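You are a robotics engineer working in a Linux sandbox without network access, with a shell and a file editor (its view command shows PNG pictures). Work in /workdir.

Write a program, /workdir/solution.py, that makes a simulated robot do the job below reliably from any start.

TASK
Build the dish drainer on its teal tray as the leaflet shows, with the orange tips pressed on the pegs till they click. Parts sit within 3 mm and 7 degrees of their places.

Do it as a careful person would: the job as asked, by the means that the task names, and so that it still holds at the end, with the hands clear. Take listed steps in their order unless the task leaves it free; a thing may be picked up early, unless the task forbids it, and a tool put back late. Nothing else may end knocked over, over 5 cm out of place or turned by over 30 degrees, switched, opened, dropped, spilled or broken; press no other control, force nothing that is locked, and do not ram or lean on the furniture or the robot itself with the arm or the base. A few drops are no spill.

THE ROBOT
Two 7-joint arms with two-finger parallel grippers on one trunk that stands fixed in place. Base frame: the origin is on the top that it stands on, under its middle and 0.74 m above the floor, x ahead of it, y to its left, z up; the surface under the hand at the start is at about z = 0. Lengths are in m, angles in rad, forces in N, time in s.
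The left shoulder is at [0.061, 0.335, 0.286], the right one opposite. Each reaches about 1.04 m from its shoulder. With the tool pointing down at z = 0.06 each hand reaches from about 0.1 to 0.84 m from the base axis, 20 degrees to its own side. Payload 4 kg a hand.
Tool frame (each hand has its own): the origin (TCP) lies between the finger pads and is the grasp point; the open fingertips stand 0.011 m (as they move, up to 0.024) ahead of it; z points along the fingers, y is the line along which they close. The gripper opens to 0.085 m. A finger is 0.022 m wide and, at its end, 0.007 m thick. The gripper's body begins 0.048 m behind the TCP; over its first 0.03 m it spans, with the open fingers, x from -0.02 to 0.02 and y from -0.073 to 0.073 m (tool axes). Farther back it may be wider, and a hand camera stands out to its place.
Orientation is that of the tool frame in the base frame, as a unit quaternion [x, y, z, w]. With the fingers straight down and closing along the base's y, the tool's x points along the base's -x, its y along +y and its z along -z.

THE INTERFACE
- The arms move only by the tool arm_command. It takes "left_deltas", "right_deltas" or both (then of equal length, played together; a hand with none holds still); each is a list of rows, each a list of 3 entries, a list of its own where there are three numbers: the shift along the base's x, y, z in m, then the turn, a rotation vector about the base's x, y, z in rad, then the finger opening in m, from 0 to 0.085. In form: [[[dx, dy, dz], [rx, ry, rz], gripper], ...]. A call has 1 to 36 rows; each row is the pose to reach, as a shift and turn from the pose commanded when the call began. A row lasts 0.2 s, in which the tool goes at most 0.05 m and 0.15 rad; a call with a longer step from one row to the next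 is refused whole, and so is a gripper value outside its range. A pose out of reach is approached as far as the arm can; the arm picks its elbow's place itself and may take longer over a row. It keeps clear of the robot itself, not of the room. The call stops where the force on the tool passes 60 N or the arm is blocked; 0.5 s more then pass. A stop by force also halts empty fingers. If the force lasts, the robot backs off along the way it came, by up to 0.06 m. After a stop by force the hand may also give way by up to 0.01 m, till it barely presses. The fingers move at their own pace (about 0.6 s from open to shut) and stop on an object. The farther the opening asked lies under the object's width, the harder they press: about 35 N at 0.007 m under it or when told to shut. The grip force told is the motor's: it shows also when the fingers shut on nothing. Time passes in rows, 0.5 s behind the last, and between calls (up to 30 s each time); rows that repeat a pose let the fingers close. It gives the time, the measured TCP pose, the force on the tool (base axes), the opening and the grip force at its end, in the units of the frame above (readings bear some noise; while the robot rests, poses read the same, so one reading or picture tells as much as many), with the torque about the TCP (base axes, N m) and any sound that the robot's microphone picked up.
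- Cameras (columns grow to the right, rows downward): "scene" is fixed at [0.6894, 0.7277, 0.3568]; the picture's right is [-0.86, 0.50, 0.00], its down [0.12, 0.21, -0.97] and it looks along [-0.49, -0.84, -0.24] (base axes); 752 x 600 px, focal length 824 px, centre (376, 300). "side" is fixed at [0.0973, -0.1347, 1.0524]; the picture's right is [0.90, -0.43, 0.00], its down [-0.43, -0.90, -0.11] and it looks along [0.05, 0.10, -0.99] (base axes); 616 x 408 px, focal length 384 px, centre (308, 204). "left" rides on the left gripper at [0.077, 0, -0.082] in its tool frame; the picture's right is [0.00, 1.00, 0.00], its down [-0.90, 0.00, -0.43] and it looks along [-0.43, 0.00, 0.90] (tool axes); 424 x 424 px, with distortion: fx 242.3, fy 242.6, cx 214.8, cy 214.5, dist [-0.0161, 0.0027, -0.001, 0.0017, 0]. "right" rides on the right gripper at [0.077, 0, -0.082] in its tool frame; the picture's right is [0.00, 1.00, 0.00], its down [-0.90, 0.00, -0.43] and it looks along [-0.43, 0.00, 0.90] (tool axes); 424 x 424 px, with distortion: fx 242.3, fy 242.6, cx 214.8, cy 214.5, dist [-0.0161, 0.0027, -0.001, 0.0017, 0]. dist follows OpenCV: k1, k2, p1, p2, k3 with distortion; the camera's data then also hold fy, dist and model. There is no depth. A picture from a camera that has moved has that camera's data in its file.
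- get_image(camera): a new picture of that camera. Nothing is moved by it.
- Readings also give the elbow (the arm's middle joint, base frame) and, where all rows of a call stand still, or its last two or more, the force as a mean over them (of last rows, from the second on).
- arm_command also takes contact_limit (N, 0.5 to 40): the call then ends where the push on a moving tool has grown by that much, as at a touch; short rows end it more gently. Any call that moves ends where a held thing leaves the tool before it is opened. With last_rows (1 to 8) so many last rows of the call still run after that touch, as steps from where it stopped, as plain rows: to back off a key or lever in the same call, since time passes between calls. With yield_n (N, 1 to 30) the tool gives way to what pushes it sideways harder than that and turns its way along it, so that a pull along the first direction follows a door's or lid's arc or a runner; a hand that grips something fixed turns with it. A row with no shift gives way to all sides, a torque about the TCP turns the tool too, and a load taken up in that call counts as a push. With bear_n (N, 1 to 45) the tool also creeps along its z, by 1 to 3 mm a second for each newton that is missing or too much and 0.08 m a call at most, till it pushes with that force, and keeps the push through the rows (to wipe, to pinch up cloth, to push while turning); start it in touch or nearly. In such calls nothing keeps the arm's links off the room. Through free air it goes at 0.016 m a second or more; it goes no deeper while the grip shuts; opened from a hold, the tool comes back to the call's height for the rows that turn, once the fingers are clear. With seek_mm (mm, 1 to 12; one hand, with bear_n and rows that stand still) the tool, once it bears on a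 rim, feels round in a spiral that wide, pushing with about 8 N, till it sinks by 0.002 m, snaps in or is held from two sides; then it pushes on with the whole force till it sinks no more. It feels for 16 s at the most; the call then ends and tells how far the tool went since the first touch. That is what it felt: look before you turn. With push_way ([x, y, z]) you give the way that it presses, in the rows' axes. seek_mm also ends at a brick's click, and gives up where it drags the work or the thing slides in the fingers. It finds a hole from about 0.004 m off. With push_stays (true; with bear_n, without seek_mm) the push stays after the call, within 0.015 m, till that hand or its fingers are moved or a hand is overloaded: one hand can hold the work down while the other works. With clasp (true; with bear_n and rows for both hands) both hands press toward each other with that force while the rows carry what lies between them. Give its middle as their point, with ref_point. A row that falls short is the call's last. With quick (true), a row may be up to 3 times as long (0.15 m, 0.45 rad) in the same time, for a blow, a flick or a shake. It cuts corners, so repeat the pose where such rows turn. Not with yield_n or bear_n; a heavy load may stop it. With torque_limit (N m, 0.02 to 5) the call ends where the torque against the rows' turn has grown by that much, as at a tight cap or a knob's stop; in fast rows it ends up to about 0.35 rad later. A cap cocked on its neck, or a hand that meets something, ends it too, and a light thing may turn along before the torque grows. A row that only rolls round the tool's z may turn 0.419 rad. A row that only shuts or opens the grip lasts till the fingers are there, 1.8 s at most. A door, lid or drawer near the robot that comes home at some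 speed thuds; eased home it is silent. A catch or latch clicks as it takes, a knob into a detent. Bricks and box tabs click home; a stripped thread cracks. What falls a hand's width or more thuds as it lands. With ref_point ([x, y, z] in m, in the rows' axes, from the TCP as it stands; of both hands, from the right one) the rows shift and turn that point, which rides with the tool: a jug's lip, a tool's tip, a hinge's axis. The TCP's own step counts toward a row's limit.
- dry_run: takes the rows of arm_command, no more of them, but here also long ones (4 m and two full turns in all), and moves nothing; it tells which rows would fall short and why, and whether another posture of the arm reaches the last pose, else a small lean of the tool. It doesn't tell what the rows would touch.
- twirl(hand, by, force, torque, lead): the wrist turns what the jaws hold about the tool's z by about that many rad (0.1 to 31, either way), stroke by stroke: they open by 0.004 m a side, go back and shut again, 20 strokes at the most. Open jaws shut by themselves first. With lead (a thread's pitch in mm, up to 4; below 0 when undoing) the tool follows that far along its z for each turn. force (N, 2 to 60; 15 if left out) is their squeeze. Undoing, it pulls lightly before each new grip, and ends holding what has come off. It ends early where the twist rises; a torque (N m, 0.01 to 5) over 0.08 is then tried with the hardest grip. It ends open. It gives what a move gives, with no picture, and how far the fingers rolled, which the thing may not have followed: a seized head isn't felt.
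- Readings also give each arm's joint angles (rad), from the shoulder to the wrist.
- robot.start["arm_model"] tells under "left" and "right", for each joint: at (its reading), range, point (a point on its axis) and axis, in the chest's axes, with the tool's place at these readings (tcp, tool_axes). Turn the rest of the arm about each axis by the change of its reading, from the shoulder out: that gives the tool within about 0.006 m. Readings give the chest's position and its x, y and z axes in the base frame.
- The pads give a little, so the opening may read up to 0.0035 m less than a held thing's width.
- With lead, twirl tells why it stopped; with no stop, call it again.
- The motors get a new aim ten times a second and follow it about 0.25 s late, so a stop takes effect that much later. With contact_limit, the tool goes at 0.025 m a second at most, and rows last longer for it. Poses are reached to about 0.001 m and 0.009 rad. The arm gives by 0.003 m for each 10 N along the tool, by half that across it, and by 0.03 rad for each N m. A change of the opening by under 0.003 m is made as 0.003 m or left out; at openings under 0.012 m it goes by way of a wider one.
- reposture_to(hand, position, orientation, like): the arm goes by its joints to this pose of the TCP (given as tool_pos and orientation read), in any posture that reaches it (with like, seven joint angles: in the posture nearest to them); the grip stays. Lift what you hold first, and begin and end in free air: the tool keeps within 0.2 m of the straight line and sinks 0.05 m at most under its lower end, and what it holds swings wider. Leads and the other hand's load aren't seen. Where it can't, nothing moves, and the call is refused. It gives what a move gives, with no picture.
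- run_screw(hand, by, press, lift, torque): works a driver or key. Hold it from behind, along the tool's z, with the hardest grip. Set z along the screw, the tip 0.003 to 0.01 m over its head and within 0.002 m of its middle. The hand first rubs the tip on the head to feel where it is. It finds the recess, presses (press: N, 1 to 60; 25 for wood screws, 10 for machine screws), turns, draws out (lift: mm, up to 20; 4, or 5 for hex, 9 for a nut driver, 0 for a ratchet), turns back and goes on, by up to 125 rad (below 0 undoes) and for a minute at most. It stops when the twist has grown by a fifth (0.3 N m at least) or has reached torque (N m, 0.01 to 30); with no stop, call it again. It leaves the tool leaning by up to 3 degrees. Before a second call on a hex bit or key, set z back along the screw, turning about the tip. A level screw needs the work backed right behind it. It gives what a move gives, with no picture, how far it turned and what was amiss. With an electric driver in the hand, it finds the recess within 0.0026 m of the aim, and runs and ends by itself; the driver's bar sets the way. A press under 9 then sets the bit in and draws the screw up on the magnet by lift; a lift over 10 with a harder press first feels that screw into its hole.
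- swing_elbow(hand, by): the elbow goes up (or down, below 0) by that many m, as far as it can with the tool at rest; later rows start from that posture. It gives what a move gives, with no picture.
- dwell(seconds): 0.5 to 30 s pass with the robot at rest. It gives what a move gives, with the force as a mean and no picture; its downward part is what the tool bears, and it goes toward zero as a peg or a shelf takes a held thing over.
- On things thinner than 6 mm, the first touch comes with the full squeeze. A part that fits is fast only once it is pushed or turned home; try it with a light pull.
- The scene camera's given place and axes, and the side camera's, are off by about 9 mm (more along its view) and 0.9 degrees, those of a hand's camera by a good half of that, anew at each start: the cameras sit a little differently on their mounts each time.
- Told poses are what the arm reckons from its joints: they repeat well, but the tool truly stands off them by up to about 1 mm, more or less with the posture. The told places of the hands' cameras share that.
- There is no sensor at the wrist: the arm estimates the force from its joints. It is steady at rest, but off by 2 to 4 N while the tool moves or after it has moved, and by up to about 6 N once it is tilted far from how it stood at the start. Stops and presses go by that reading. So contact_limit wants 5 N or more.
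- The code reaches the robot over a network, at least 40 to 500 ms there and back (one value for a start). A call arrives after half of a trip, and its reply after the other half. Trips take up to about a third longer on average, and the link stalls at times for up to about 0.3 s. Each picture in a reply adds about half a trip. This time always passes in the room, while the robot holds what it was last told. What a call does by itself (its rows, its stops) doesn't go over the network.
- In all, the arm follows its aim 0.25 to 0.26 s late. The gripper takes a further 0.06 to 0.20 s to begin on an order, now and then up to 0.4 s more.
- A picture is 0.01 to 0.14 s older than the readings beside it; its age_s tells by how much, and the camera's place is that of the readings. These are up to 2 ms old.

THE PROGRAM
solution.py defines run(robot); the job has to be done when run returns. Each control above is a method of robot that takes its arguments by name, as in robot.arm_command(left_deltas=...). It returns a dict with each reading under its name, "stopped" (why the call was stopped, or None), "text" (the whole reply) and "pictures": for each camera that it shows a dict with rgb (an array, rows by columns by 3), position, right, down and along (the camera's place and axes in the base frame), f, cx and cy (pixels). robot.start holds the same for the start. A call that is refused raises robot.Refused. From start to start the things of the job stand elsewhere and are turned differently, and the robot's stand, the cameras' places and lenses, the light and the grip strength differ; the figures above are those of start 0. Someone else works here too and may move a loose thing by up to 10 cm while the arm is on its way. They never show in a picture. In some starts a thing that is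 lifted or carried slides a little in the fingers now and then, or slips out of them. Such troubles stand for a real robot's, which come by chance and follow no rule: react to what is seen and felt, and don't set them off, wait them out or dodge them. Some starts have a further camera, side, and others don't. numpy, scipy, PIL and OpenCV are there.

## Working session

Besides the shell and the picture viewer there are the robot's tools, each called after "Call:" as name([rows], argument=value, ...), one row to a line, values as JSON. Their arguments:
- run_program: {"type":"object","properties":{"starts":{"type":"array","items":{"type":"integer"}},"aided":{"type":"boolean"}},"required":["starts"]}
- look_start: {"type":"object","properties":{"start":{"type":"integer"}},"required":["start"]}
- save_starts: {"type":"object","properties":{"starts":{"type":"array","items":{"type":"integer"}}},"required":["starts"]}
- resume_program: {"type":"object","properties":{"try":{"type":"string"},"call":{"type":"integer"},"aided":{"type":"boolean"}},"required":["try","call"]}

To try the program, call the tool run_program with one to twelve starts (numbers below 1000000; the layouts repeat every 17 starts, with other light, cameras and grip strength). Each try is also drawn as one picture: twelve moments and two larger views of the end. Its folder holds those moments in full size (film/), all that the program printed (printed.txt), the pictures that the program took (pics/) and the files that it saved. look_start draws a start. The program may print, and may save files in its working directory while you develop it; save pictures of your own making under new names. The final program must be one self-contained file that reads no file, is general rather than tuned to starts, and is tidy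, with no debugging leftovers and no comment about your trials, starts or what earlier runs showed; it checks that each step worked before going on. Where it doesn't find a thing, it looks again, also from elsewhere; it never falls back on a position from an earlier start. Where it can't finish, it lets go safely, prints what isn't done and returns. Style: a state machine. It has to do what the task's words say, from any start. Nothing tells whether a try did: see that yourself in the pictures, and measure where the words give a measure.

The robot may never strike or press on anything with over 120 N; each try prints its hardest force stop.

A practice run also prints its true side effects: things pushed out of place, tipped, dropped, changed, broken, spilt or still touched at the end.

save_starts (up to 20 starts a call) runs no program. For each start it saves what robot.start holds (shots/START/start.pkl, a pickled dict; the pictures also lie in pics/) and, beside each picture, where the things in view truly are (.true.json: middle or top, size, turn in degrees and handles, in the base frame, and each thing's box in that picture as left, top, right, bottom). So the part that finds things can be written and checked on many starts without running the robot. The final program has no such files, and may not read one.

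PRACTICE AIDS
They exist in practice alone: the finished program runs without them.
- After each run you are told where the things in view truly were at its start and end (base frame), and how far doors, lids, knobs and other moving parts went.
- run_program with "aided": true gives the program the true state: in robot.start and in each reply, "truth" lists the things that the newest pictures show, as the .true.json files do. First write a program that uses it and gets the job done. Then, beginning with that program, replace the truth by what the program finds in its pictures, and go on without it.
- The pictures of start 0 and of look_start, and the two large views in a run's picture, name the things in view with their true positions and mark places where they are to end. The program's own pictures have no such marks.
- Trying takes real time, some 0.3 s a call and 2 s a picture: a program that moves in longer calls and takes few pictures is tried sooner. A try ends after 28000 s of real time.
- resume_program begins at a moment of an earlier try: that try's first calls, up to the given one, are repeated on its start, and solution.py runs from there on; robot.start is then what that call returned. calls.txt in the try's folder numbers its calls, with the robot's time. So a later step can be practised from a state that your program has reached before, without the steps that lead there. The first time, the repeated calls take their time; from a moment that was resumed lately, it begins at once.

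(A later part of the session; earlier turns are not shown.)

Call:
run_program(starts=[236,237,238,239,240,241,242,243,244,245,246,247])

```text
start 236: the program ran to its end; ended at 964 s after 382 calls; force stops 0; side effects: none; picture: runs/034_start236/film.png
truly, at the start (base frame, m): drainer tray middle [0.16, 0.026, 0.017], turned 96.0 degrees; plate hoop middle [0.424, 0.309, 0.053], turned -79.0 degrees; plate hoop middle [0.432, 0.269, 0.053], turned -79.0 degrees; plate hoop middle [0.44, 0.23, 0.053], turned -79.0 degrees; plate hoop middle [0.447, 0.191, 0.053], turned -79.0 degrees; cup peg middle [0.297, -0.187, 0.061], turned -69.0 degrees; cup peg middle [0.338, -0.171, 0.061], turned -69.0 degrees; cup peg middle [0.379, -0.155, 0.061], turned -69.0 degrees; cutlery cup middle [0.419, 0.091, 0.039], turned 84.0 degrees; cup divider middle [0.422, -0.139, 0.055], turned -69.0 degrees; peg tip middle [0.283, 0.146, 0.009], turned 154.0 degrees; peg tip middle [0.588, -0.208, 0.009], turned -139.0 degrees; peg tip middle [0.486, -0.224, 0.009], turned 102.0 degrees; hoop block middle [0.436, 0.25, 0.013], turned -79.0 degrees; dish drainer leaflet middle [0.626, 0.051, 0.133], turned -92.0 degrees; peg block middle [0.36, -0.162, 0.014], turned -69.0 degrees
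truly, at the end (base frame, m): drainer tray middle [0.16, 0.026, 0.017], turned 96.0 degrees; plate hoop middle [0.161, 0.014, 0.059], turned -84.0 degrees; plate hoop middle [0.164, -0.018, 0.059], turned -84.0 degrees; plate hoop middle [0.168, -0.05, 0.059], turned -84.0 degrees; plate hoop middle [0.171, -0.081, 0.059], turned -84.0 degrees; cup peg middle [0.198, 0.066, 0.067], turned -23.0 degrees; cup peg middle [0.191, 0.126, 0.067], turned -83.0 degrees; cup peg middle [0.114, 0.057, 0.067], turned -6.0 degrees; cutlery cup middle [0.124, 0.119, 0.053], turned 96.0 degrees; cup divider middle [0.125, 0.118, 0.065], turned -84.0 degrees; peg tip middle [0.191, 0.126, 0.116], turned 149.0 degrees; peg tip middle [0.198, 0.066, 0.116], turned 97.0 degrees; peg tip middle [0.114, 0.057, 0.116], turned 176.0 degrees; tile shard middle [0.265, -0.519, 0.007], turned -37.0 degrees; tile shard middle [0.357, -0.519, 0.007], turned -94.0 degrees; tile shard middle [0.27, -0.421, 0.007], turned -94.0 degrees
cutlery cup, grasp: looking for the cup.
cutlery cup, align: the part is not in the fingers.
cutlery cup, align: looking for the cup.
cutlery cup, align: the part has slid in the fingers.
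tip 3, carry: backing off.
tip 3, recover: the part is not in the fingers.
tip 3, recover: looking for the tip.
The dish drainer is built.

start 237: the program ran to its end; ended at 905 s after 356 calls; force stops 0; side effects: none; picture: runs/034_start237/film.png
truly, at the start (base frame, m): drainer tray middle [0.221, 0.1, 0.017], turned 55.0 degrees; plate hoop middle [0.301, 0.439, 0.053], turned -91.0 degrees; plate hoop middle [0.3, 0.399, 0.053], turned -91.0 degrees; plate hoop middle [0.299, 0.359, 0.053], turned -91.0 degrees; plate hoop middle [0.298, 0.319, 0.053], turned -91.0 degrees; cup peg middle [0.277, -0.258, 0.061], turned -77.0 degrees; cup peg middle [0.32, -0.248, 0.061], turned -77.0 degrees; cup peg middle [0.363, -0.238, 0.061], turned -77.0 degrees; cutlery cup middle [0.424, -0.044, 0.039], turned 78.0 degrees; cup divider middle [0.408, -0.227, 0.055], turned -77.0 degrees; peg tip middle [0.442, 0.261, 0.009], turned 92.0 degrees; peg tip middle [0.479, 0.308, 0.009], turned -102.0 degrees; peg tip middle [0.372, -0.147, 0.009], turned 80.0 degrees; dish drainer leaflet middle [0.624, 0.103, 0.133], turned -87.0 degrees; peg block middle [0.343, -0.242, 0.014], turned -77.0 degrees; tile shard middle [0.455, -0.373, 0.007], turned -38.0 degrees
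truly, at the end (base frame, m): drainer tray middle [0.221, 0.1, 0.017], turned 55.0 degrees; plate hoop middle [0.159, 0.012, 0.059], turned -125.0 degrees; plate hoop middle [0.196, 0.064, 0.059], turned -125.0 degrees; plate hoop middle [0.214, 0.09, 0.059], turned -125.0 degrees; plate hoop middle [0.178, 0.038, 0.059], turned -125.0 degrees; cup peg middle [0.276, 0.106, 0.067], turned -38.0 degrees; cup peg middle [0.31, 0.155, 0.067], turned -37.0 degrees; cup peg middle [0.207, 0.154, 0.067], turned -51.0 degrees; cutlery cup middle [0.255, 0.194, 0.053], turned 55.0 degrees; cup divider middle [0.133, 0.353, 0.004], turned -170.0 degrees; peg tip middle [0.207, 0.154, 0.116], turned 40.0 degrees; peg tip middle [0.31, 0.155, 0.116], turned -143.0 degrees; peg tip middle [0.276, 0.106, 0.116], turned 82.0 degrees; tile shard middle [0.265, -0.469, 0.007], turned -37.0 degrees; trivet frame middle [0.33, -0.64, 0.01], turned -90.0 degrees; soap pump middle [0.375, 0.805, 0.079], turned -90.0 degrees
hoop 3, carry: the part has slid in the fingers.
cutlery cup, carry: the part has slid in the fingers.
divider, carry: backing off.
divider, recover: the part is not in the fingers.
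divider, recover: looking for the divider.
divider, choose: looking for the divider.
divider, choose: looking for the divider.
divider, choose: looking for the divider.
divider, choose: looking for the divider.
divider, choose: looking for the divider.
divider, choose: looking for the divider.
divider, choose: looking for the divider.
Not done: divider.

start 238: the program ran to its end; ended at 705 s after 292 calls; force stops 0; side effects: none; picture: runs/034_start238/film.png
truly, at the start (base frame, m): drainer tray middle [0.325, 0.011, 0.017], turned -82.0 degrees; plate hoop middle [0.233, 0.318, 0.053], turned -78.0 degrees; plate hoop middle [0.241, 0.279, 0.053], turned -78.0 degrees; plate hoop middle [0.249, 0.24, 0.053], turned -78.0 degrees; plate hoop middle [0.258, 0.201, 0.053], turned -78.0 degrees; cup peg middle [0.205, -0.311, 0.061], turned -100.0 degrees; cup peg middle [0.248, -0.319, 0.061], turned -100.0 degrees; cup peg middle [0.291, -0.327, 0.061], turned -100.0 degrees; cutlery cup middle [0.463, -0.346, 0.039], turned -152.0 degrees; cup divider middle [0.337, -0.335, 0.055], turned -100.0 degrees; peg tip middle [0.417, -0.219, 0.009], turned -153.0 degrees; peg tip middle [0.264, -0.169, 0.009], turned 68.0 degrees; peg tip middle [0.132, -0.019, 0.009], turned -49.0 degrees; dish drainer leaflet middle [0.606, 0.016, 0.133], turned -89.0 degrees; tile shard middle [0.455, -0.473, 0.007], turned -38.0 degrees; peg block middle [0.272, -0.323, 0.014], turned -100.0 degrees
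truly, at the end (base frame, m): drainer tray middle [0.325, 0.011, 0.017], turned -83.0 degrees; plate hoop middle [0.323, 0.023, 0.059], turned -82.0 degrees; plate hoop middle [0.319, 0.055, 0.059], turned -82.0 degrees; plate hoop middle [0.315, 0.087, 0.059], turned -82.0 degrees; plate hoop middle [0.311, 0.118, 0.059], turned -83.0 degrees; cup peg middle [0.288, -0.03, 0.067], turned 38.0 degrees; cup peg middle [0.295, -0.09, 0.067], turned 7.0 degrees; cup peg middle [0.371, -0.02, 0.067], turned 6.0 degrees; cutlery cup middle [0.362, -0.08, 0.053], turned -83.0 degrees; cup divider middle [0.362, -0.08, 0.065], turned -83.0 degrees; peg tip middle [0.371, -0.02, 0.116], turned -132.0 degrees; peg tip middle [0.288, -0.03, 0.116], turned 63.0 degrees; peg tip middle [0.295, -0.09, 0.116], turned -71.0 degrees; soap pump middle [0.375, 0.705, 0.079], turned -90.0 degrees; tile shard middle [0.265, -0.569, 0.007], turned -37.0 degrees; soap pump middle [0.435, 0.705, 0.079], turned -90.0 degrees
The dish drainer is built.

start 239: the program ran to its end; ended at 719 s after 299 calls; force stops 0; side effects: none; picture: runs/034_start239/film.png
truly, at the start (base frame, m): drainer tray middle [0.286, 0.007, 0.017], turned -88.0 degrees; plate hoop middle [0.23, 0.351, 0.053], turned -75.0 degrees; plate hoop middle [0.24, 0.312, 0.053], turned -75.0 degrees; plate hoop middle [0.25, 0.274, 0.053], turned -75.0 degrees; plate hoop middle [0.261, 0.235, 0.053], turned -75.0 degrees; cup peg middle [0.196, -0.379, 0.061], turned -58.0 degrees; cup peg middle [0.234, -0.356, 0.061], turned -58.0 degrees; cup peg middle [0.271, -0.332, 0.061], turned -58.0 degrees; cutlery cup middle [0.129, -0.196, 0.039], turned -94.0 degrees; cup divider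 middle [0.31, -0.308, 0.055], turned -58.0 degrees; peg tip middle [0.159, 0.047, 0.009], turned 168.0 degrees; peg tip middle [0.499, 0.188, 0.009], turned -25.0 degrees; peg tip middle [0.122, 0.167, 0.009], turned 98.0 degrees; dish drainer leaflet middle [0.554, -0.062, 0.133], turned -88.0 degrees; peg block middle [0.254, -0.343, 0.014], turned -58.0 degrees; tile shard middle [0.405, -0.473, 0.007], turned -38.0 degrees
truly, at the end (base frame, m): drainer tray middle [0.286, 0.007, 0.017], turned -88.0 degrees; plate hoop middle [0.285, 0.019, 0.059], turned -88.0 degrees; plate hoop middle [0.284, 0.051, 0.059], turned -88.0 degrees; plate hoop middle [0.282, 0.084, 0.059], turned -88.0 degrees; plate hoop middle [0.281, 0.115, 0.059], turned -88.0 degrees; cup peg middle [0.245, -0.03, 0.067], turned 108.0 degrees; cup peg middle [0.247, -0.09, 0.067], turned 33.0 degrees; cup peg middle [0.329, -0.027, 0.067], turned 2.0 degrees; cutlery cup middle [0.315, -0.088, 0.053], turned -88.0 degrees; cup divider middle [0.315, -0.088, 0.065], turned -88.0 degrees; peg tip middle [0.329, -0.027, 0.116], turned 139.0 degrees; peg tip middle [0.247, -0.09, 0.116], turned -82.0 degrees; peg tip middle [0.245, -0.03, 0.116], turned 102.0 degrees; tile shard middle [0.215, -0.569, 0.007], turned -37.0 degrees; tile shard middle [0.307, -0.569, 0.007], turned -94.0 degrees; tile shard middle [0.22, -0.471, 0.007], turned -94.0 degrees
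The dish drainer is built.

start 240: the program ran to its end; ended at 763 s after 308 calls; force stops 0; side effects: none; picture: runs/034_start240/film.png
truly, at the start (base frame, m): drainer tray middle [0.234, 0.091, 0.017], turned -111.0 degrees; plate hoop middle [0.28, 0.423, 0.053], turned -61.0 degrees; plate hoop middle [0.299, 0.388, 0.053], turned -61.0 degrees; plate hoop middle [0.318, 0.353, 0.053], turned -61.0 degrees; plate hoop middle [0.338, 0.318, 0.053], turned -61.0 degrees; cup peg middle [0.167, -0.215, 0.061], turned -95.0 degrees; cup peg middle [0.211, -0.218, 0.061], turned -95.0 degrees; cup peg middle [0.255, -0.222, 0.061], turned -95.0 degrees; cutlery cup middle [0.243, -0.116, 0.039], turned -92.0 degrees; cup divider middle [0.301, -0.226, 0.055], turned -95.0 degrees; peg tip middle [0.197, 0.3, 0.009], turned 83.0 degrees; peg tip middle [0.376, -0.161, 0.009], turned -100.0 degrees; peg tip middle [0.435, 0.217, 0.009], turned 28.0 degrees; dish drainer leaflet middle [0.568, 0.118, 0.133], turned -88.0 degrees; hoop block middle [0.309, 0.371, 0.013], turned -61.0 degrees; peg block middle [0.235, -0.22, 0.014], turned -95.0 degrees
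truly, at the end (base frame, m): drainer tray middle [0.234, 0.091, 0.017], turned -111.0 degrees; plate hoop middle [0.238, 0.102, 0.059], turned -110.0 degrees; plate hoop middle [0.25, 0.132, 0.059], turned -111.0 degrees; plate hoop middle [0.272, 0.192, 0.059], turned -110.0 degrees; plate hoop middle [0.261, 0.162, 0.059], turned -111.0 degrees; cup peg middle [0.182, 0.072, 0.067], turned 10.0 degrees; cup peg middle [0.161, 0.016, 0.067], turned 40.0 degrees; cup peg middle [0.261, 0.042, 0.067], turned -22.0 degrees; cutlery cup middle [0.224, -0.008, 0.053], turned -111.0 degrees; cup divider middle [0.224, -0.008, 0.065], turned -111.0 degrees; peg tip middle [0.182, 0.072, 0.116], turned 45.0 degrees; peg tip middle [0.261, 0.042, 0.116], turned -77.0 degrees; peg tip middle [0.161, 0.016, 0.116], turned -23.0 degrees; trivet frame middle [0.28, -0.64, 0.01], turned -90.0 degrees; tile shard middle [0.215, -0.469, 0.007], turned -37.0 degrees; soap pump middle [0.325, 0.805, 0.079], turned -90.0 degrees
The dish drainer is built.

start 241: the program ran to its end; ended at 743 s after 290 calls; force stops 0; side effects: none; picture: runs/034_start241/film.png
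truly, at the start (base frame, m): drainer tray middle [0.323, -0.004, 0.017], turned -88.0 degrees; plate hoop middle [0.33, 0.331, 0.053], turned -60.0 degrees; plate hoop middle [0.35, 0.296, 0.053], turned -60.0 degrees; plate hoop middle [0.37, 0.262, 0.053], turned -60.0 degrees; plate hoop middle [0.39, 0.227, 0.053], turned -60.0 degrees; cup peg middle [0.18, -0.328, 0.061], turned -92.0 degrees; cup peg middle [0.224, -0.33, 0.061], turned -92.0 degrees; cup peg middle [0.268, -0.331, 0.061], turned -92.0 degrees; cutlery cup middle [0.166, -0.002, 0.039], turned -147.0 degrees; cup divider middle [0.314, -0.333, 0.055], turned -92.0 degrees; peg tip middle [0.435, -0.207, 0.009], turned -11.0 degrees; peg tip middle [0.429, 0.073, 0.009], turned -36.0 degrees; peg tip middle [0.157, -0.092, 0.009], turned 49.0 degrees; dish drainer leaflet middle [0.575, -0.016, 0.133], turned -90.0 degrees; tile shard middle [0.455, -0.473, 0.007], turned -38.0 degrees; tile shard middle [0.357, -0.473, 0.007], turned -120.0 degrees
truly, at the end (base frame, m): drainer tray middle [0.323, -0.004, 0.017], turned -88.0 degrees; plate hoop middle [0.323, 0.008, 0.059], turned -88.0 degrees; plate hoop middle [0.322, 0.04, 0.059], turned -88.0 degrees; plate hoop middle [0.321, 0.072, 0.059], turned -88.0 degrees; plate hoop middle [0.32, 0.104, 0.059], turned -88.0 degrees; cup peg middle [0.282, -0.041, 0.067], turned 77.0 degrees; cup peg middle [0.284, -0.101, 0.067], turned 16.0 degrees; cup peg middle [0.366, -0.039, 0.067], turned 2.0 degrees; cutlery cup middle [0.352, -0.099, 0.053], turned -88.0 degrees; cup divider middle [0.352, -0.099, 0.065], turned -88.0 degrees; peg tip middle [0.284, -0.101, 0.116], turned 17.0 degrees; peg tip middle [0.366, -0.039, 0.116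], turned -49.0 degrees; peg tip middle [0.282, -0.041, 0.116], turned 66.0 degrees; soap pump middle [0.375, 0.705, 0.079], turned -90.0 degrees; tile shard middle [0.265, -0.569, 0.007], turned -37.0 degrees; soap pump middle [0.435, 0.705, 0.079], turned -90.0 degrees
hoop 4, carry: the part has slid in the fingers.
The dish drainer is built.

start 242: the program ran to its end; ended at 962 s after 302 calls; force stops 0; side effects: none; picture: runs/034_start242/film.png
truly, at the start (base frame, m): drainer tray middle [0.285, -0.026, 0.017], turned 81.0 degrees; plate hoop middle [0.365, 0.373, 0.053], turned -127.0 degrees; plate hoop middle [0.341, 0.341, 0.053], turned -127.0 degrees; plate hoop middle [0.317, 0.309, 0.053], turned -127.0 degrees; plate hoop middle [0.293, 0.277, 0.053], turned -127.0 degrees; cup peg middle [0.231, -0.297, 0.061], turned -90.0 degrees; cup peg middle [0.275, -0.297, 0.061], turned -90.0 degrees; cup peg middle [0.319, -0.297, 0.061], turned -90.0 degrees; cutlery cup middle [0.137, 0.125, 0.039], turned 26.0 degrees; cup divider middle [0.365, -0.297, 0.055], turned -90.0 degrees; peg tip middle [0.145, 0.205, 0.009], turned 141.0 degrees; peg tip middle [0.155, -0.202, 0.009], turned -54.0 degrees; peg tip middle [0.4, -0.216, 0.009], turned 43.0 degrees; dish drainer leaflet middle [0.547, -0.024, 0.133], turned -85.0 degrees; tile shard middle [0.405, -0.424, 0.007], turned -38.0 degrees; peg block middle [0.299, -0.297, 0.014], turned -90.0 degrees
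truly, at the end (base frame, m): drainer tray middle [0.285, -0.026, 0.017], turned 81.0 degrees; plate hoop middle [0.052, -0.226, 0.005], turned 154.0 degrees; plate hoop middle [0.341, 0.341, 0.053], turned -127.0 degrees; plate hoop middle [0.317, 0.309, 0.053], turned -127.0 degrees; plate hoop middle [0.293, 0.277, 0.053], turned -127.0 degrees; cup peg middle [0.231, -0.297, 0.061], turned -90.0 degrees; cup peg middle [0.332, 0.003, 0.067], turned -166.0 degrees; cup peg middle [0.342, 0.062, 0.067], turned -27.0 degrees; cutlery cup middle [0.137, 0.125, 0.039], turned 26.0 degrees; cup divider middle [0.365, -0.297, 0.055], turned -90.0 degrees; peg tip middle [0.145, 0.205, 0.009], turned 141.0 degrees; peg tip middle [0.332, 0.003, 0.116], turned -49.0 degrees; peg tip middle [0.342, 0.062, 0.116], turned 72.0 degrees; soap pump middle [0.325, 0.755, 0.079], turned -90.0 degrees; tile shard middle [0.215, -0.519, 0.007], turned -37.0 degrees; soap pump middle [0.385, 0.755, 0.079], turned -90.0 degrees
hoop 1, carry: backing off.
hoop 1, recover: the part is not in the fingers.
hoop 1, recover: looking for the hoop.
hoop 1, approach: backing off.
hoop 1, approach: backing off.
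hoop 1, carry: the part is not in the fingers.
hoop 1, carry: looking for the hoop.
hoop 1, hand_over: backing off.
hoop 1, hand_over: backing off.
hoop 1, hand_over: backing off.
hoop 1, hand_over: backing off.
hoop 2, hand_over: backing off.
hoop 2, hand_over: backing off.
hoop 2, hand_over: backing off.
hoop 2, hand_over: backing off.
hoop 2, hand_over: backing off.
hoop 2, hand_over: backing off.
hoop 2, hand_over: backing off.
hoop 3, hand_over: backing off.
hoop 3, hand_over: backing off.
hoop 3, hand_over: backing off.
hoop 3, hand_over: backing off.
hoop 3, hand_over: backing off.
hoop 3, hand_over: backing off.
hoop 3, hand_over: backing off.
hoop 4, hand_over: backing off.
hoop 4, hand_over: backing off.
hoop 4, hand_over: backing off.
hoop 4, hand_over: backing off.
hoop 4, hand_over: backing off.
hoop 4, hand_over: backing off.
hoop 4, hand_over: backing off.
cutlery cup, approach: backing off.
cutlery cup, approach: backing off.
cutlery cup, approach: backing off.
cutlery cup, approach: backing off.
cutlery cup, approach: backing off.
cutlery cup, approach: backing off.
cutlery cup, approach: backing off.
cutlery cup, approach: backing off.
peg 1, approach: backing off.
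peg 1, approach: backing off.
peg 1, approach: backing off.
peg 1, approach: backing off.
peg 1, approach: backing off.
peg 1, approach: backing off.
peg 1, approach: backing off.
peg 1, approach: backing off.
peg 2, approach: backing off.
Not done: hoop 1, hoop 2, hoop 3, hoop 4, cutlery cup, divider, peg 1, tip 1.

start 243: the program ran to its end; ended at 697 s after 299 calls; force stops 0; side effects: none; picture: runs/034_start243/film.png
truly, at the start (base frame, m): drainer tray middle [0.284, 0.11, 0.017], turned -98.0 degrees; plate hoop middle [0.369, 0.422, 0.053], turned -79.0 degrees; plate hoop middle [0.377, 0.383, 0.053], turned -79.0 degrees; plate hoop middle [0.384, 0.344, 0.053], turned -79.0 degrees; plate hoop middle [0.392, 0.304, 0.053], turned -79.0 degrees; cup peg middle [0.156, -0.23, 0.061], turned -93.0 degrees; cup peg middle [0.2, -0.233, 0.061], turned -93.0 degrees; cup peg middle [0.244, -0.235, 0.061], turned -93.0 degrees; cutlery cup middle [0.338, -0.113, 0.039], turned -73.0 degrees; cup divider middle [0.29, -0.238, 0.055], turned -93.0 degrees; peg tip middle [0.155, 0.016, 0.009], turned 55.0 degrees; peg tip middle [0.165, 0.07, 0.009], turned 43.0 degrees; peg tip middle [0.236, 0.285, 0.009], turned -100.0 degrees; dish drainer leaflet middle [0.523, 0.042, 0.133], turned -98.0 degrees; hoop block middle [0.381, 0.363, 0.013], turned -79.0 degrees; peg block middle [0.224, -0.234, 0.014], turned -93.0 degrees
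truly, at the end (base frame, m): drainer tray middle [0.284, 0.11, 0.017], turned -98.0 degrees; plate hoop middle [0.285, 0.122, 0.059], turned -98.0 degrees; plate hoop middle [0.29, 0.154, 0.059], turned -98.0 degrees; plate hoop middle [0.294, 0.185, 0.059], turned -98.0 degrees; plate hoop middle [0.299, 0.217, 0.059], turned -98.0 degrees; cup peg middle [0.237, 0.08, 0.067], turned 26.0 degrees; cup peg middle [0.229, 0.02, 0.067], turned 73.0 degrees; cup peg middle [0.321, 0.068, 0.067], turned -23.0 degrees; cutlery cup middle [0.296, 0.012, 0.053], turned -98.0 degrees; cup divider middle [0.295, 0.011, 0.065], turned -98.0 degrees; peg tip middle [0.229, 0.02, 0.116], turned 51.0 degrees; peg tip middle [0.321, 0.068, 0.116], turned 17.0 degrees; peg tip middle [0.237, 0.08, 0.116], turned -123.0 degrees; trivet frame middle [0.28, -0.64, 0.01], turned -90.0 degrees; tile shard middle [0.215, -0.469, 0.007], turned -37.0 degrees; tile shard middle [0.307, -0.469, 0.007], turned -94.0 degrees
The dish drainer is built.

start 244: the program ran to its end; ended at 709 s after 320 calls; force stops 0; side effects: none; picture: runs/034_start244/film.png
truly, at the start (base frame, m): drainer tray middle [0.294, 0.093, 0.017], turned -62.0 degrees; plate hoop middle [0.3, 0.436, 0.053], turned -97.0 degrees; plate hoop middle [0.295, 0.396, 0.053], turned -97.0 degrees; plate hoop middle [0.289, 0.357, 0.053], turned -97.0 degrees; plate hoop middle [0.284, 0.317, 0.053], turned -97.0 degrees; cup peg middle [0.262, -0.206, 0.061], turned -90.0 degrees; cup peg middle [0.306, -0.206, 0.061], turned -90.0 degrees; cup peg middle [0.35, -0.206, 0.061], turned -90.0 degrees; cutlery cup middle [0.177, -0.289, 0.039], turned -79.0 degrees; cup divider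 middle [0.396, -0.206, 0.055], turned -90.0 degrees; peg tip middle [0.473, -0.159, 0.009], turned 74.0 degrees; peg tip middle [0.292, -0.136, 0.009], turned -21.0 degrees; peg tip middle [0.476, -0.083, 0.009], turned 117.0 degrees; dish drainer leaflet middle [0.615, -0.019, 0.133], turned -92.0 degrees; peg block middle [0.33, -0.206, 0.014], turned -90.0 degrees; tile shard middle [0.455, -0.374, 0.007], turned -38.0 degrees
truly, at the end (base frame, m): drainer tray middle [0.294, 0.093, 0.017], turned -62.0 degrees; plate hoop middle [0.258, 0.16, 0.059], turned 118.0 degrees; plate hoop middle [0.273, 0.131, 0.059], turned -62.0 degrees; plate hoop middle [0.288, 0.103, 0.059], turned 118.0 degrees; plate hoop middle [0.243, 0.188, 0.059], turned -63.0 degrees; cup peg middle [0.273, 0.041, 0.067], turned -48.0 degrees; cup peg middle [0.301, -0.012, 0.067], turned -62.0 degrees; cup peg middle [0.348, 0.08, 0.067], turned -63.0 degrees; cutlery cup middle [0.361, 0.019, 0.053], turned -62.0 degrees; cup divider middle [0.361, 0.019, 0.065], turned -62.0 degrees; peg tip middle [0.301, -0.012, 0.116], turned 103.0 degrees; peg tip middle [0.273, 0.041, 0.116], turned 48.0 degrees; peg tip middle [0.348, 0.08, 0.116], turned 144.0 degrees; tile shard middle [0.265, -0.469, 0.007], turned -37.0 degrees; trivet frame middle [0.33, -0.64, 0.01], turned -90.0 degrees; tile shard middle [0.356, -0.469, 0.007], turned -94.0 degrees
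tip 3, grasp: looking for the tip.
The dish drainer is built.

start 245: the program ran to its end; ended at 620 s after 294 calls; force stops 0; side effects: none; picture: runs/034_start245/film.png
truly, at the start (base frame, m): drainer tray middle [0.182, 0.008, 0.017], turned -100.0 degrees; plate hoop middle [0.302, 0.315, 0.053], turned -99.0 degrees; plate hoop middle [0.295, 0.276, 0.053], turned -99.0 degrees; plate hoop middle [0.289, 0.236, 0.053], turned -99.0 degrees; plate hoop middle [0.283, 0.197, 0.053], turned -99.0 degrees; cup peg middle [0.185, -0.323, 0.061], turned -85.0 degrees; cup peg middle [0.229, -0.319, 0.061], turned -85.0 degrees; cup peg middle [0.273, -0.314, 0.061], turned -85.0 degrees; cutlery cup middle [0.123, -0.205, 0.039], turned 36.0 degrees; cup divider middle [0.319, -0.31, 0.055], turned -85.0 degrees; peg tip middle [0.038, 0.222, 0.009], turned -85.0 degrees; peg tip middle [0.33, 0.014, 0.009], turned 51.0 degrees; peg tip middle [0.039, -0.228, 0.009], turned -111.0 degrees; dish drainer leaflet middle [0.499, -0.008, 0.133], turned -96.0 degrees; tile shard middle [0.355, -0.474, 0.007], turned -38.0 degrees; tile shard middle [0.347, -0.566, 0.007], turned -100.0 degrees
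truly, at the end (base frame, m): drainer tray middle [0.182, 0.008, 0.017], turned -100.0 degrees; plate hoop middle [0.184, 0.02, 0.059], turned -100.0 degrees; plate hoop middle [0.19, 0.052, 0.059], turned -100.0 degrees; plate hoop middle [0.195, 0.083, 0.059], turned -100.0 degrees; plate hoop middle [0.2, 0.115, 0.059], turned -100.0 degrees; cup peg middle [0.134, -0.02, 0.067], turned -100.0 degrees; cup peg middle [0.124, -0.079, 0.067], turned -11.0 degrees; cup peg middle [0.218, -0.035, 0.067], turned -10.0 degrees; cutlery cup middle [0.191, -0.09, 0.053], turned -100.0 degrees; cup divider middle [0.191, -0.091, 0.065], turned -100.0 degrees; peg tip middle [0.134, -0.02, 0.116], turned -64.0 degrees; peg tip middle [0.218, -0.035, 0.116], turned 55.0 degrees; peg tip middle [0.124, -0.079, 0.116], turned -106.0 degrees; tile shard middle [0.257, -0.569, 0.007], turned -94.0 degrees; tile shard middle [0.165, -0.569, 0.007], turned -37.0 degrees; tile shard middle [0.257, -0.473, 0.007], turned -120.0 degrees
The dish drainer is built.

start 246: the program ran to its end; ended at 774 s after 303 calls; force stops 0; side effects: none; picture: runs/034_start246/film.png
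truly, at the start (base frame, m): drainer tray middle [0.229, 0.151, 0.017], turned -90.0 degrees; plate hoop middle [0.261, 0.498, 0.053], turned -117.0 degrees; plate hoop middle [0.243, 0.462, 0.053], turned -117.0 degrees; plate hoop middle [0.226, 0.426, 0.053], turned -117.0 degrees; plate hoop middle [0.208, 0.391, 0.053], turned -117.0 degrees; cup peg middle [0.086, -0.195, 0.061], turned -83.0 degrees; cup peg middle [0.129, -0.19, 0.061], turned -83.0 degrees; cup peg middle [0.173, -0.185, 0.061], turned -83.0 degrees; cutlery cup middle [0.206, -0.075, 0.039], turned 165.0 degrees; cup divider middle [0.219, -0.179, 0.055], turned -83.0 degrees; peg tip middle [0.012, 0.083, 0.009], turned -3.0 degrees; peg tip middle [0.374, 0.144, 0.009], turned 172.0 degrees; peg tip middle [0.329, -0.096, 0.009], turned 18.0 degrees; dish drainer leaflet middle [0.514, 0.102, 0.133], turned -93.0 degrees; tile shard middle [0.355, -0.324, 0.007], turned -38.0 degrees; hoop block middle [0.235, 0.444, 0.013], turned -117.0 degrees
truly, at the end (base frame, m): drainer tray middle [0.229, 0.151, 0.017], turned -90.0 degrees; plate hoop middle [0.229, 0.227, 0.059], turned -90.0 degrees; plate hoop middle [0.229, 0.259, 0.059], turned -90.0 degrees; plate hoop middle [0.229, 0.195, 0.059], turned -90.0 degrees; plate hoop middle [0.229, 0.163, 0.059], turned -90.0 degrees; cup peg middle [0.187, 0.114, 0.067], turned 150.0 degrees; cup peg middle [0.187, 0.055, 0.067], turned 15.0 degrees; cup peg middle [0.271, 0.115, 0.067], turned -90.0 degrees; cutlery cup middle [0.255, 0.055, 0.053], turned 90.0 degrees; cup divider middle [0.255, 0.054, 0.065], turned -91.0 degrees; peg tip middle [0.187, 0.114, 0.116], turned -157.0 degrees; peg tip middle [0.187, 0.055, 0.116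], turned 141.0 degrees; peg tip middle [0.271, 0.115, 0.116], turned 32.0 degrees; trivet frame middle [0.23, -0.59, 0.01], turned -90.0 degrees; hoop block middle [0.235, 0.444, 0.013], turned -117.0 degrees; tile shard middle [0.257, -0.419, 0.007], turned -94.0 degrees
The dish drainer is built.

start 247: the program ran to its end; ended at 622 s after 300 calls; force stops 0; side effects: none; picture: runs/034_start247/film.png
truly, at the start (base frame, m): drainer tray middle [0.284, -0.008, 0.017], turned -79.0 degrees; plate hoop middle [0.202, 0.379, 0.053], turned -104.0 degrees; plate hoop middle [0.193, 0.34, 0.053], turned -104.0 degrees; plate hoop middle [0.184, 0.301, 0.053], turned -104.0 degrees; plate hoop middle [0.174, 0.262, 0.053], turned -104.0 degrees; cup peg middle [0.217, -0.3, 0.061], turned -62.0 degrees; cup peg middle [0.256, -0.279, 0.061], turned -62.0 degrees; cup peg middle [0.294, -0.259, 0.061], turned -62.0 degrees; cutlery cup middle [0.561, -0.27, 0.039], turned 166.0 degrees; cup divider middle [0.335, -0.237, 0.055], turned -62.0 degrees; peg tip middle [0.441, -0.225, 0.009], turned 26.0 degrees; peg tip middle [0.291, 0.323, 0.009], turned -113.0 degrees; peg tip middle [0.11, 0.037, 0.009], turned 42.0 degrees; dish drainer leaflet middle [0.566, 0.038, 0.133], turned -94.0 degrees; tile shard middle [0.405, -0.424, 0.007], turned -38.0 degrees; peg block middle [0.277, -0.268, 0.014], turned -62.0 degrees
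truly, at the end (base frame, m): drainer tray middle [0.284, -0.008, 0.017], turned -79.0 degrees; plate hoop middle [0.263, 0.098, 0.059], turned -79.0 degrees; plate hoop middle [0.276, 0.036, 0.059], turned -79.0 degrees; plate hoop middle [0.282, 0.004, 0.059], turned -78.0 degrees; plate hoop middle [0.269, 0.067, 0.059], turned -78.0 degrees; cup peg middle [0.25, -0.051, 0.067], turned -137.0 degrees; cup peg middle [0.262, -0.11, 0.067], turned -32.0 degrees; cup peg middle [0.333, -0.035, 0.067], turned 8.0 degrees; cutlery cup middle [0.329, -0.097, 0.053], turned -79.0 degrees; cup divider middle [0.328, -0.097, 0.065], turned -79.0 degrees; peg tip middle [0.333, -0.035, 0.116], turned 47.0 degrees; peg tip middle [0.25, -0.051, 0.116], turned -172.0 degrees; peg tip middle [0.262, -0.11, 0.116], turned 12.0 degrees; soap pump middle [0.325, 0.755, 0.079], turned -90.0 degrees; tile shard middle [0.215, -0.519, 0.007], turned -37.0 degrees; soap pump middle [0.385, 0.755, 0.079], turned -90.0 degrees
The dish drainer is built.
```

```bash
cd /workdir; ls runs/034_start242 runs/034_start242/pics | head -30; grep -n -i -E "stop|block|short" runs/034_start242/calls.txt | head -80; wc -l runs/034_start242/calls.txt; head -5 runs/034_start242/calls.txt | cut -c1-300
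```

```text
runs/034_start242:
calls.txt
film
film.png
pics
printed.txt
solution.py

runs/034_start242/pics:
000_left.json
000_left.png
000_right.json
000_right.png
000_scene.json
000_scene.png
000_side.json
000_side.png
008_left.json
008_left.png
011_left.json
011_left.png
013_left.json
013_left.png
018_right.json
018_right.png
021_right.json
021_right.png
023_right.json
023_right.png
026_right.json
302 runs/034_start242/calls.txt
1 2.1 s arm_command
2 4.2 s arm_command
3 13.5 s reposture_to
4 23.1 s reposture_to
5 25.7 s arm_command
```

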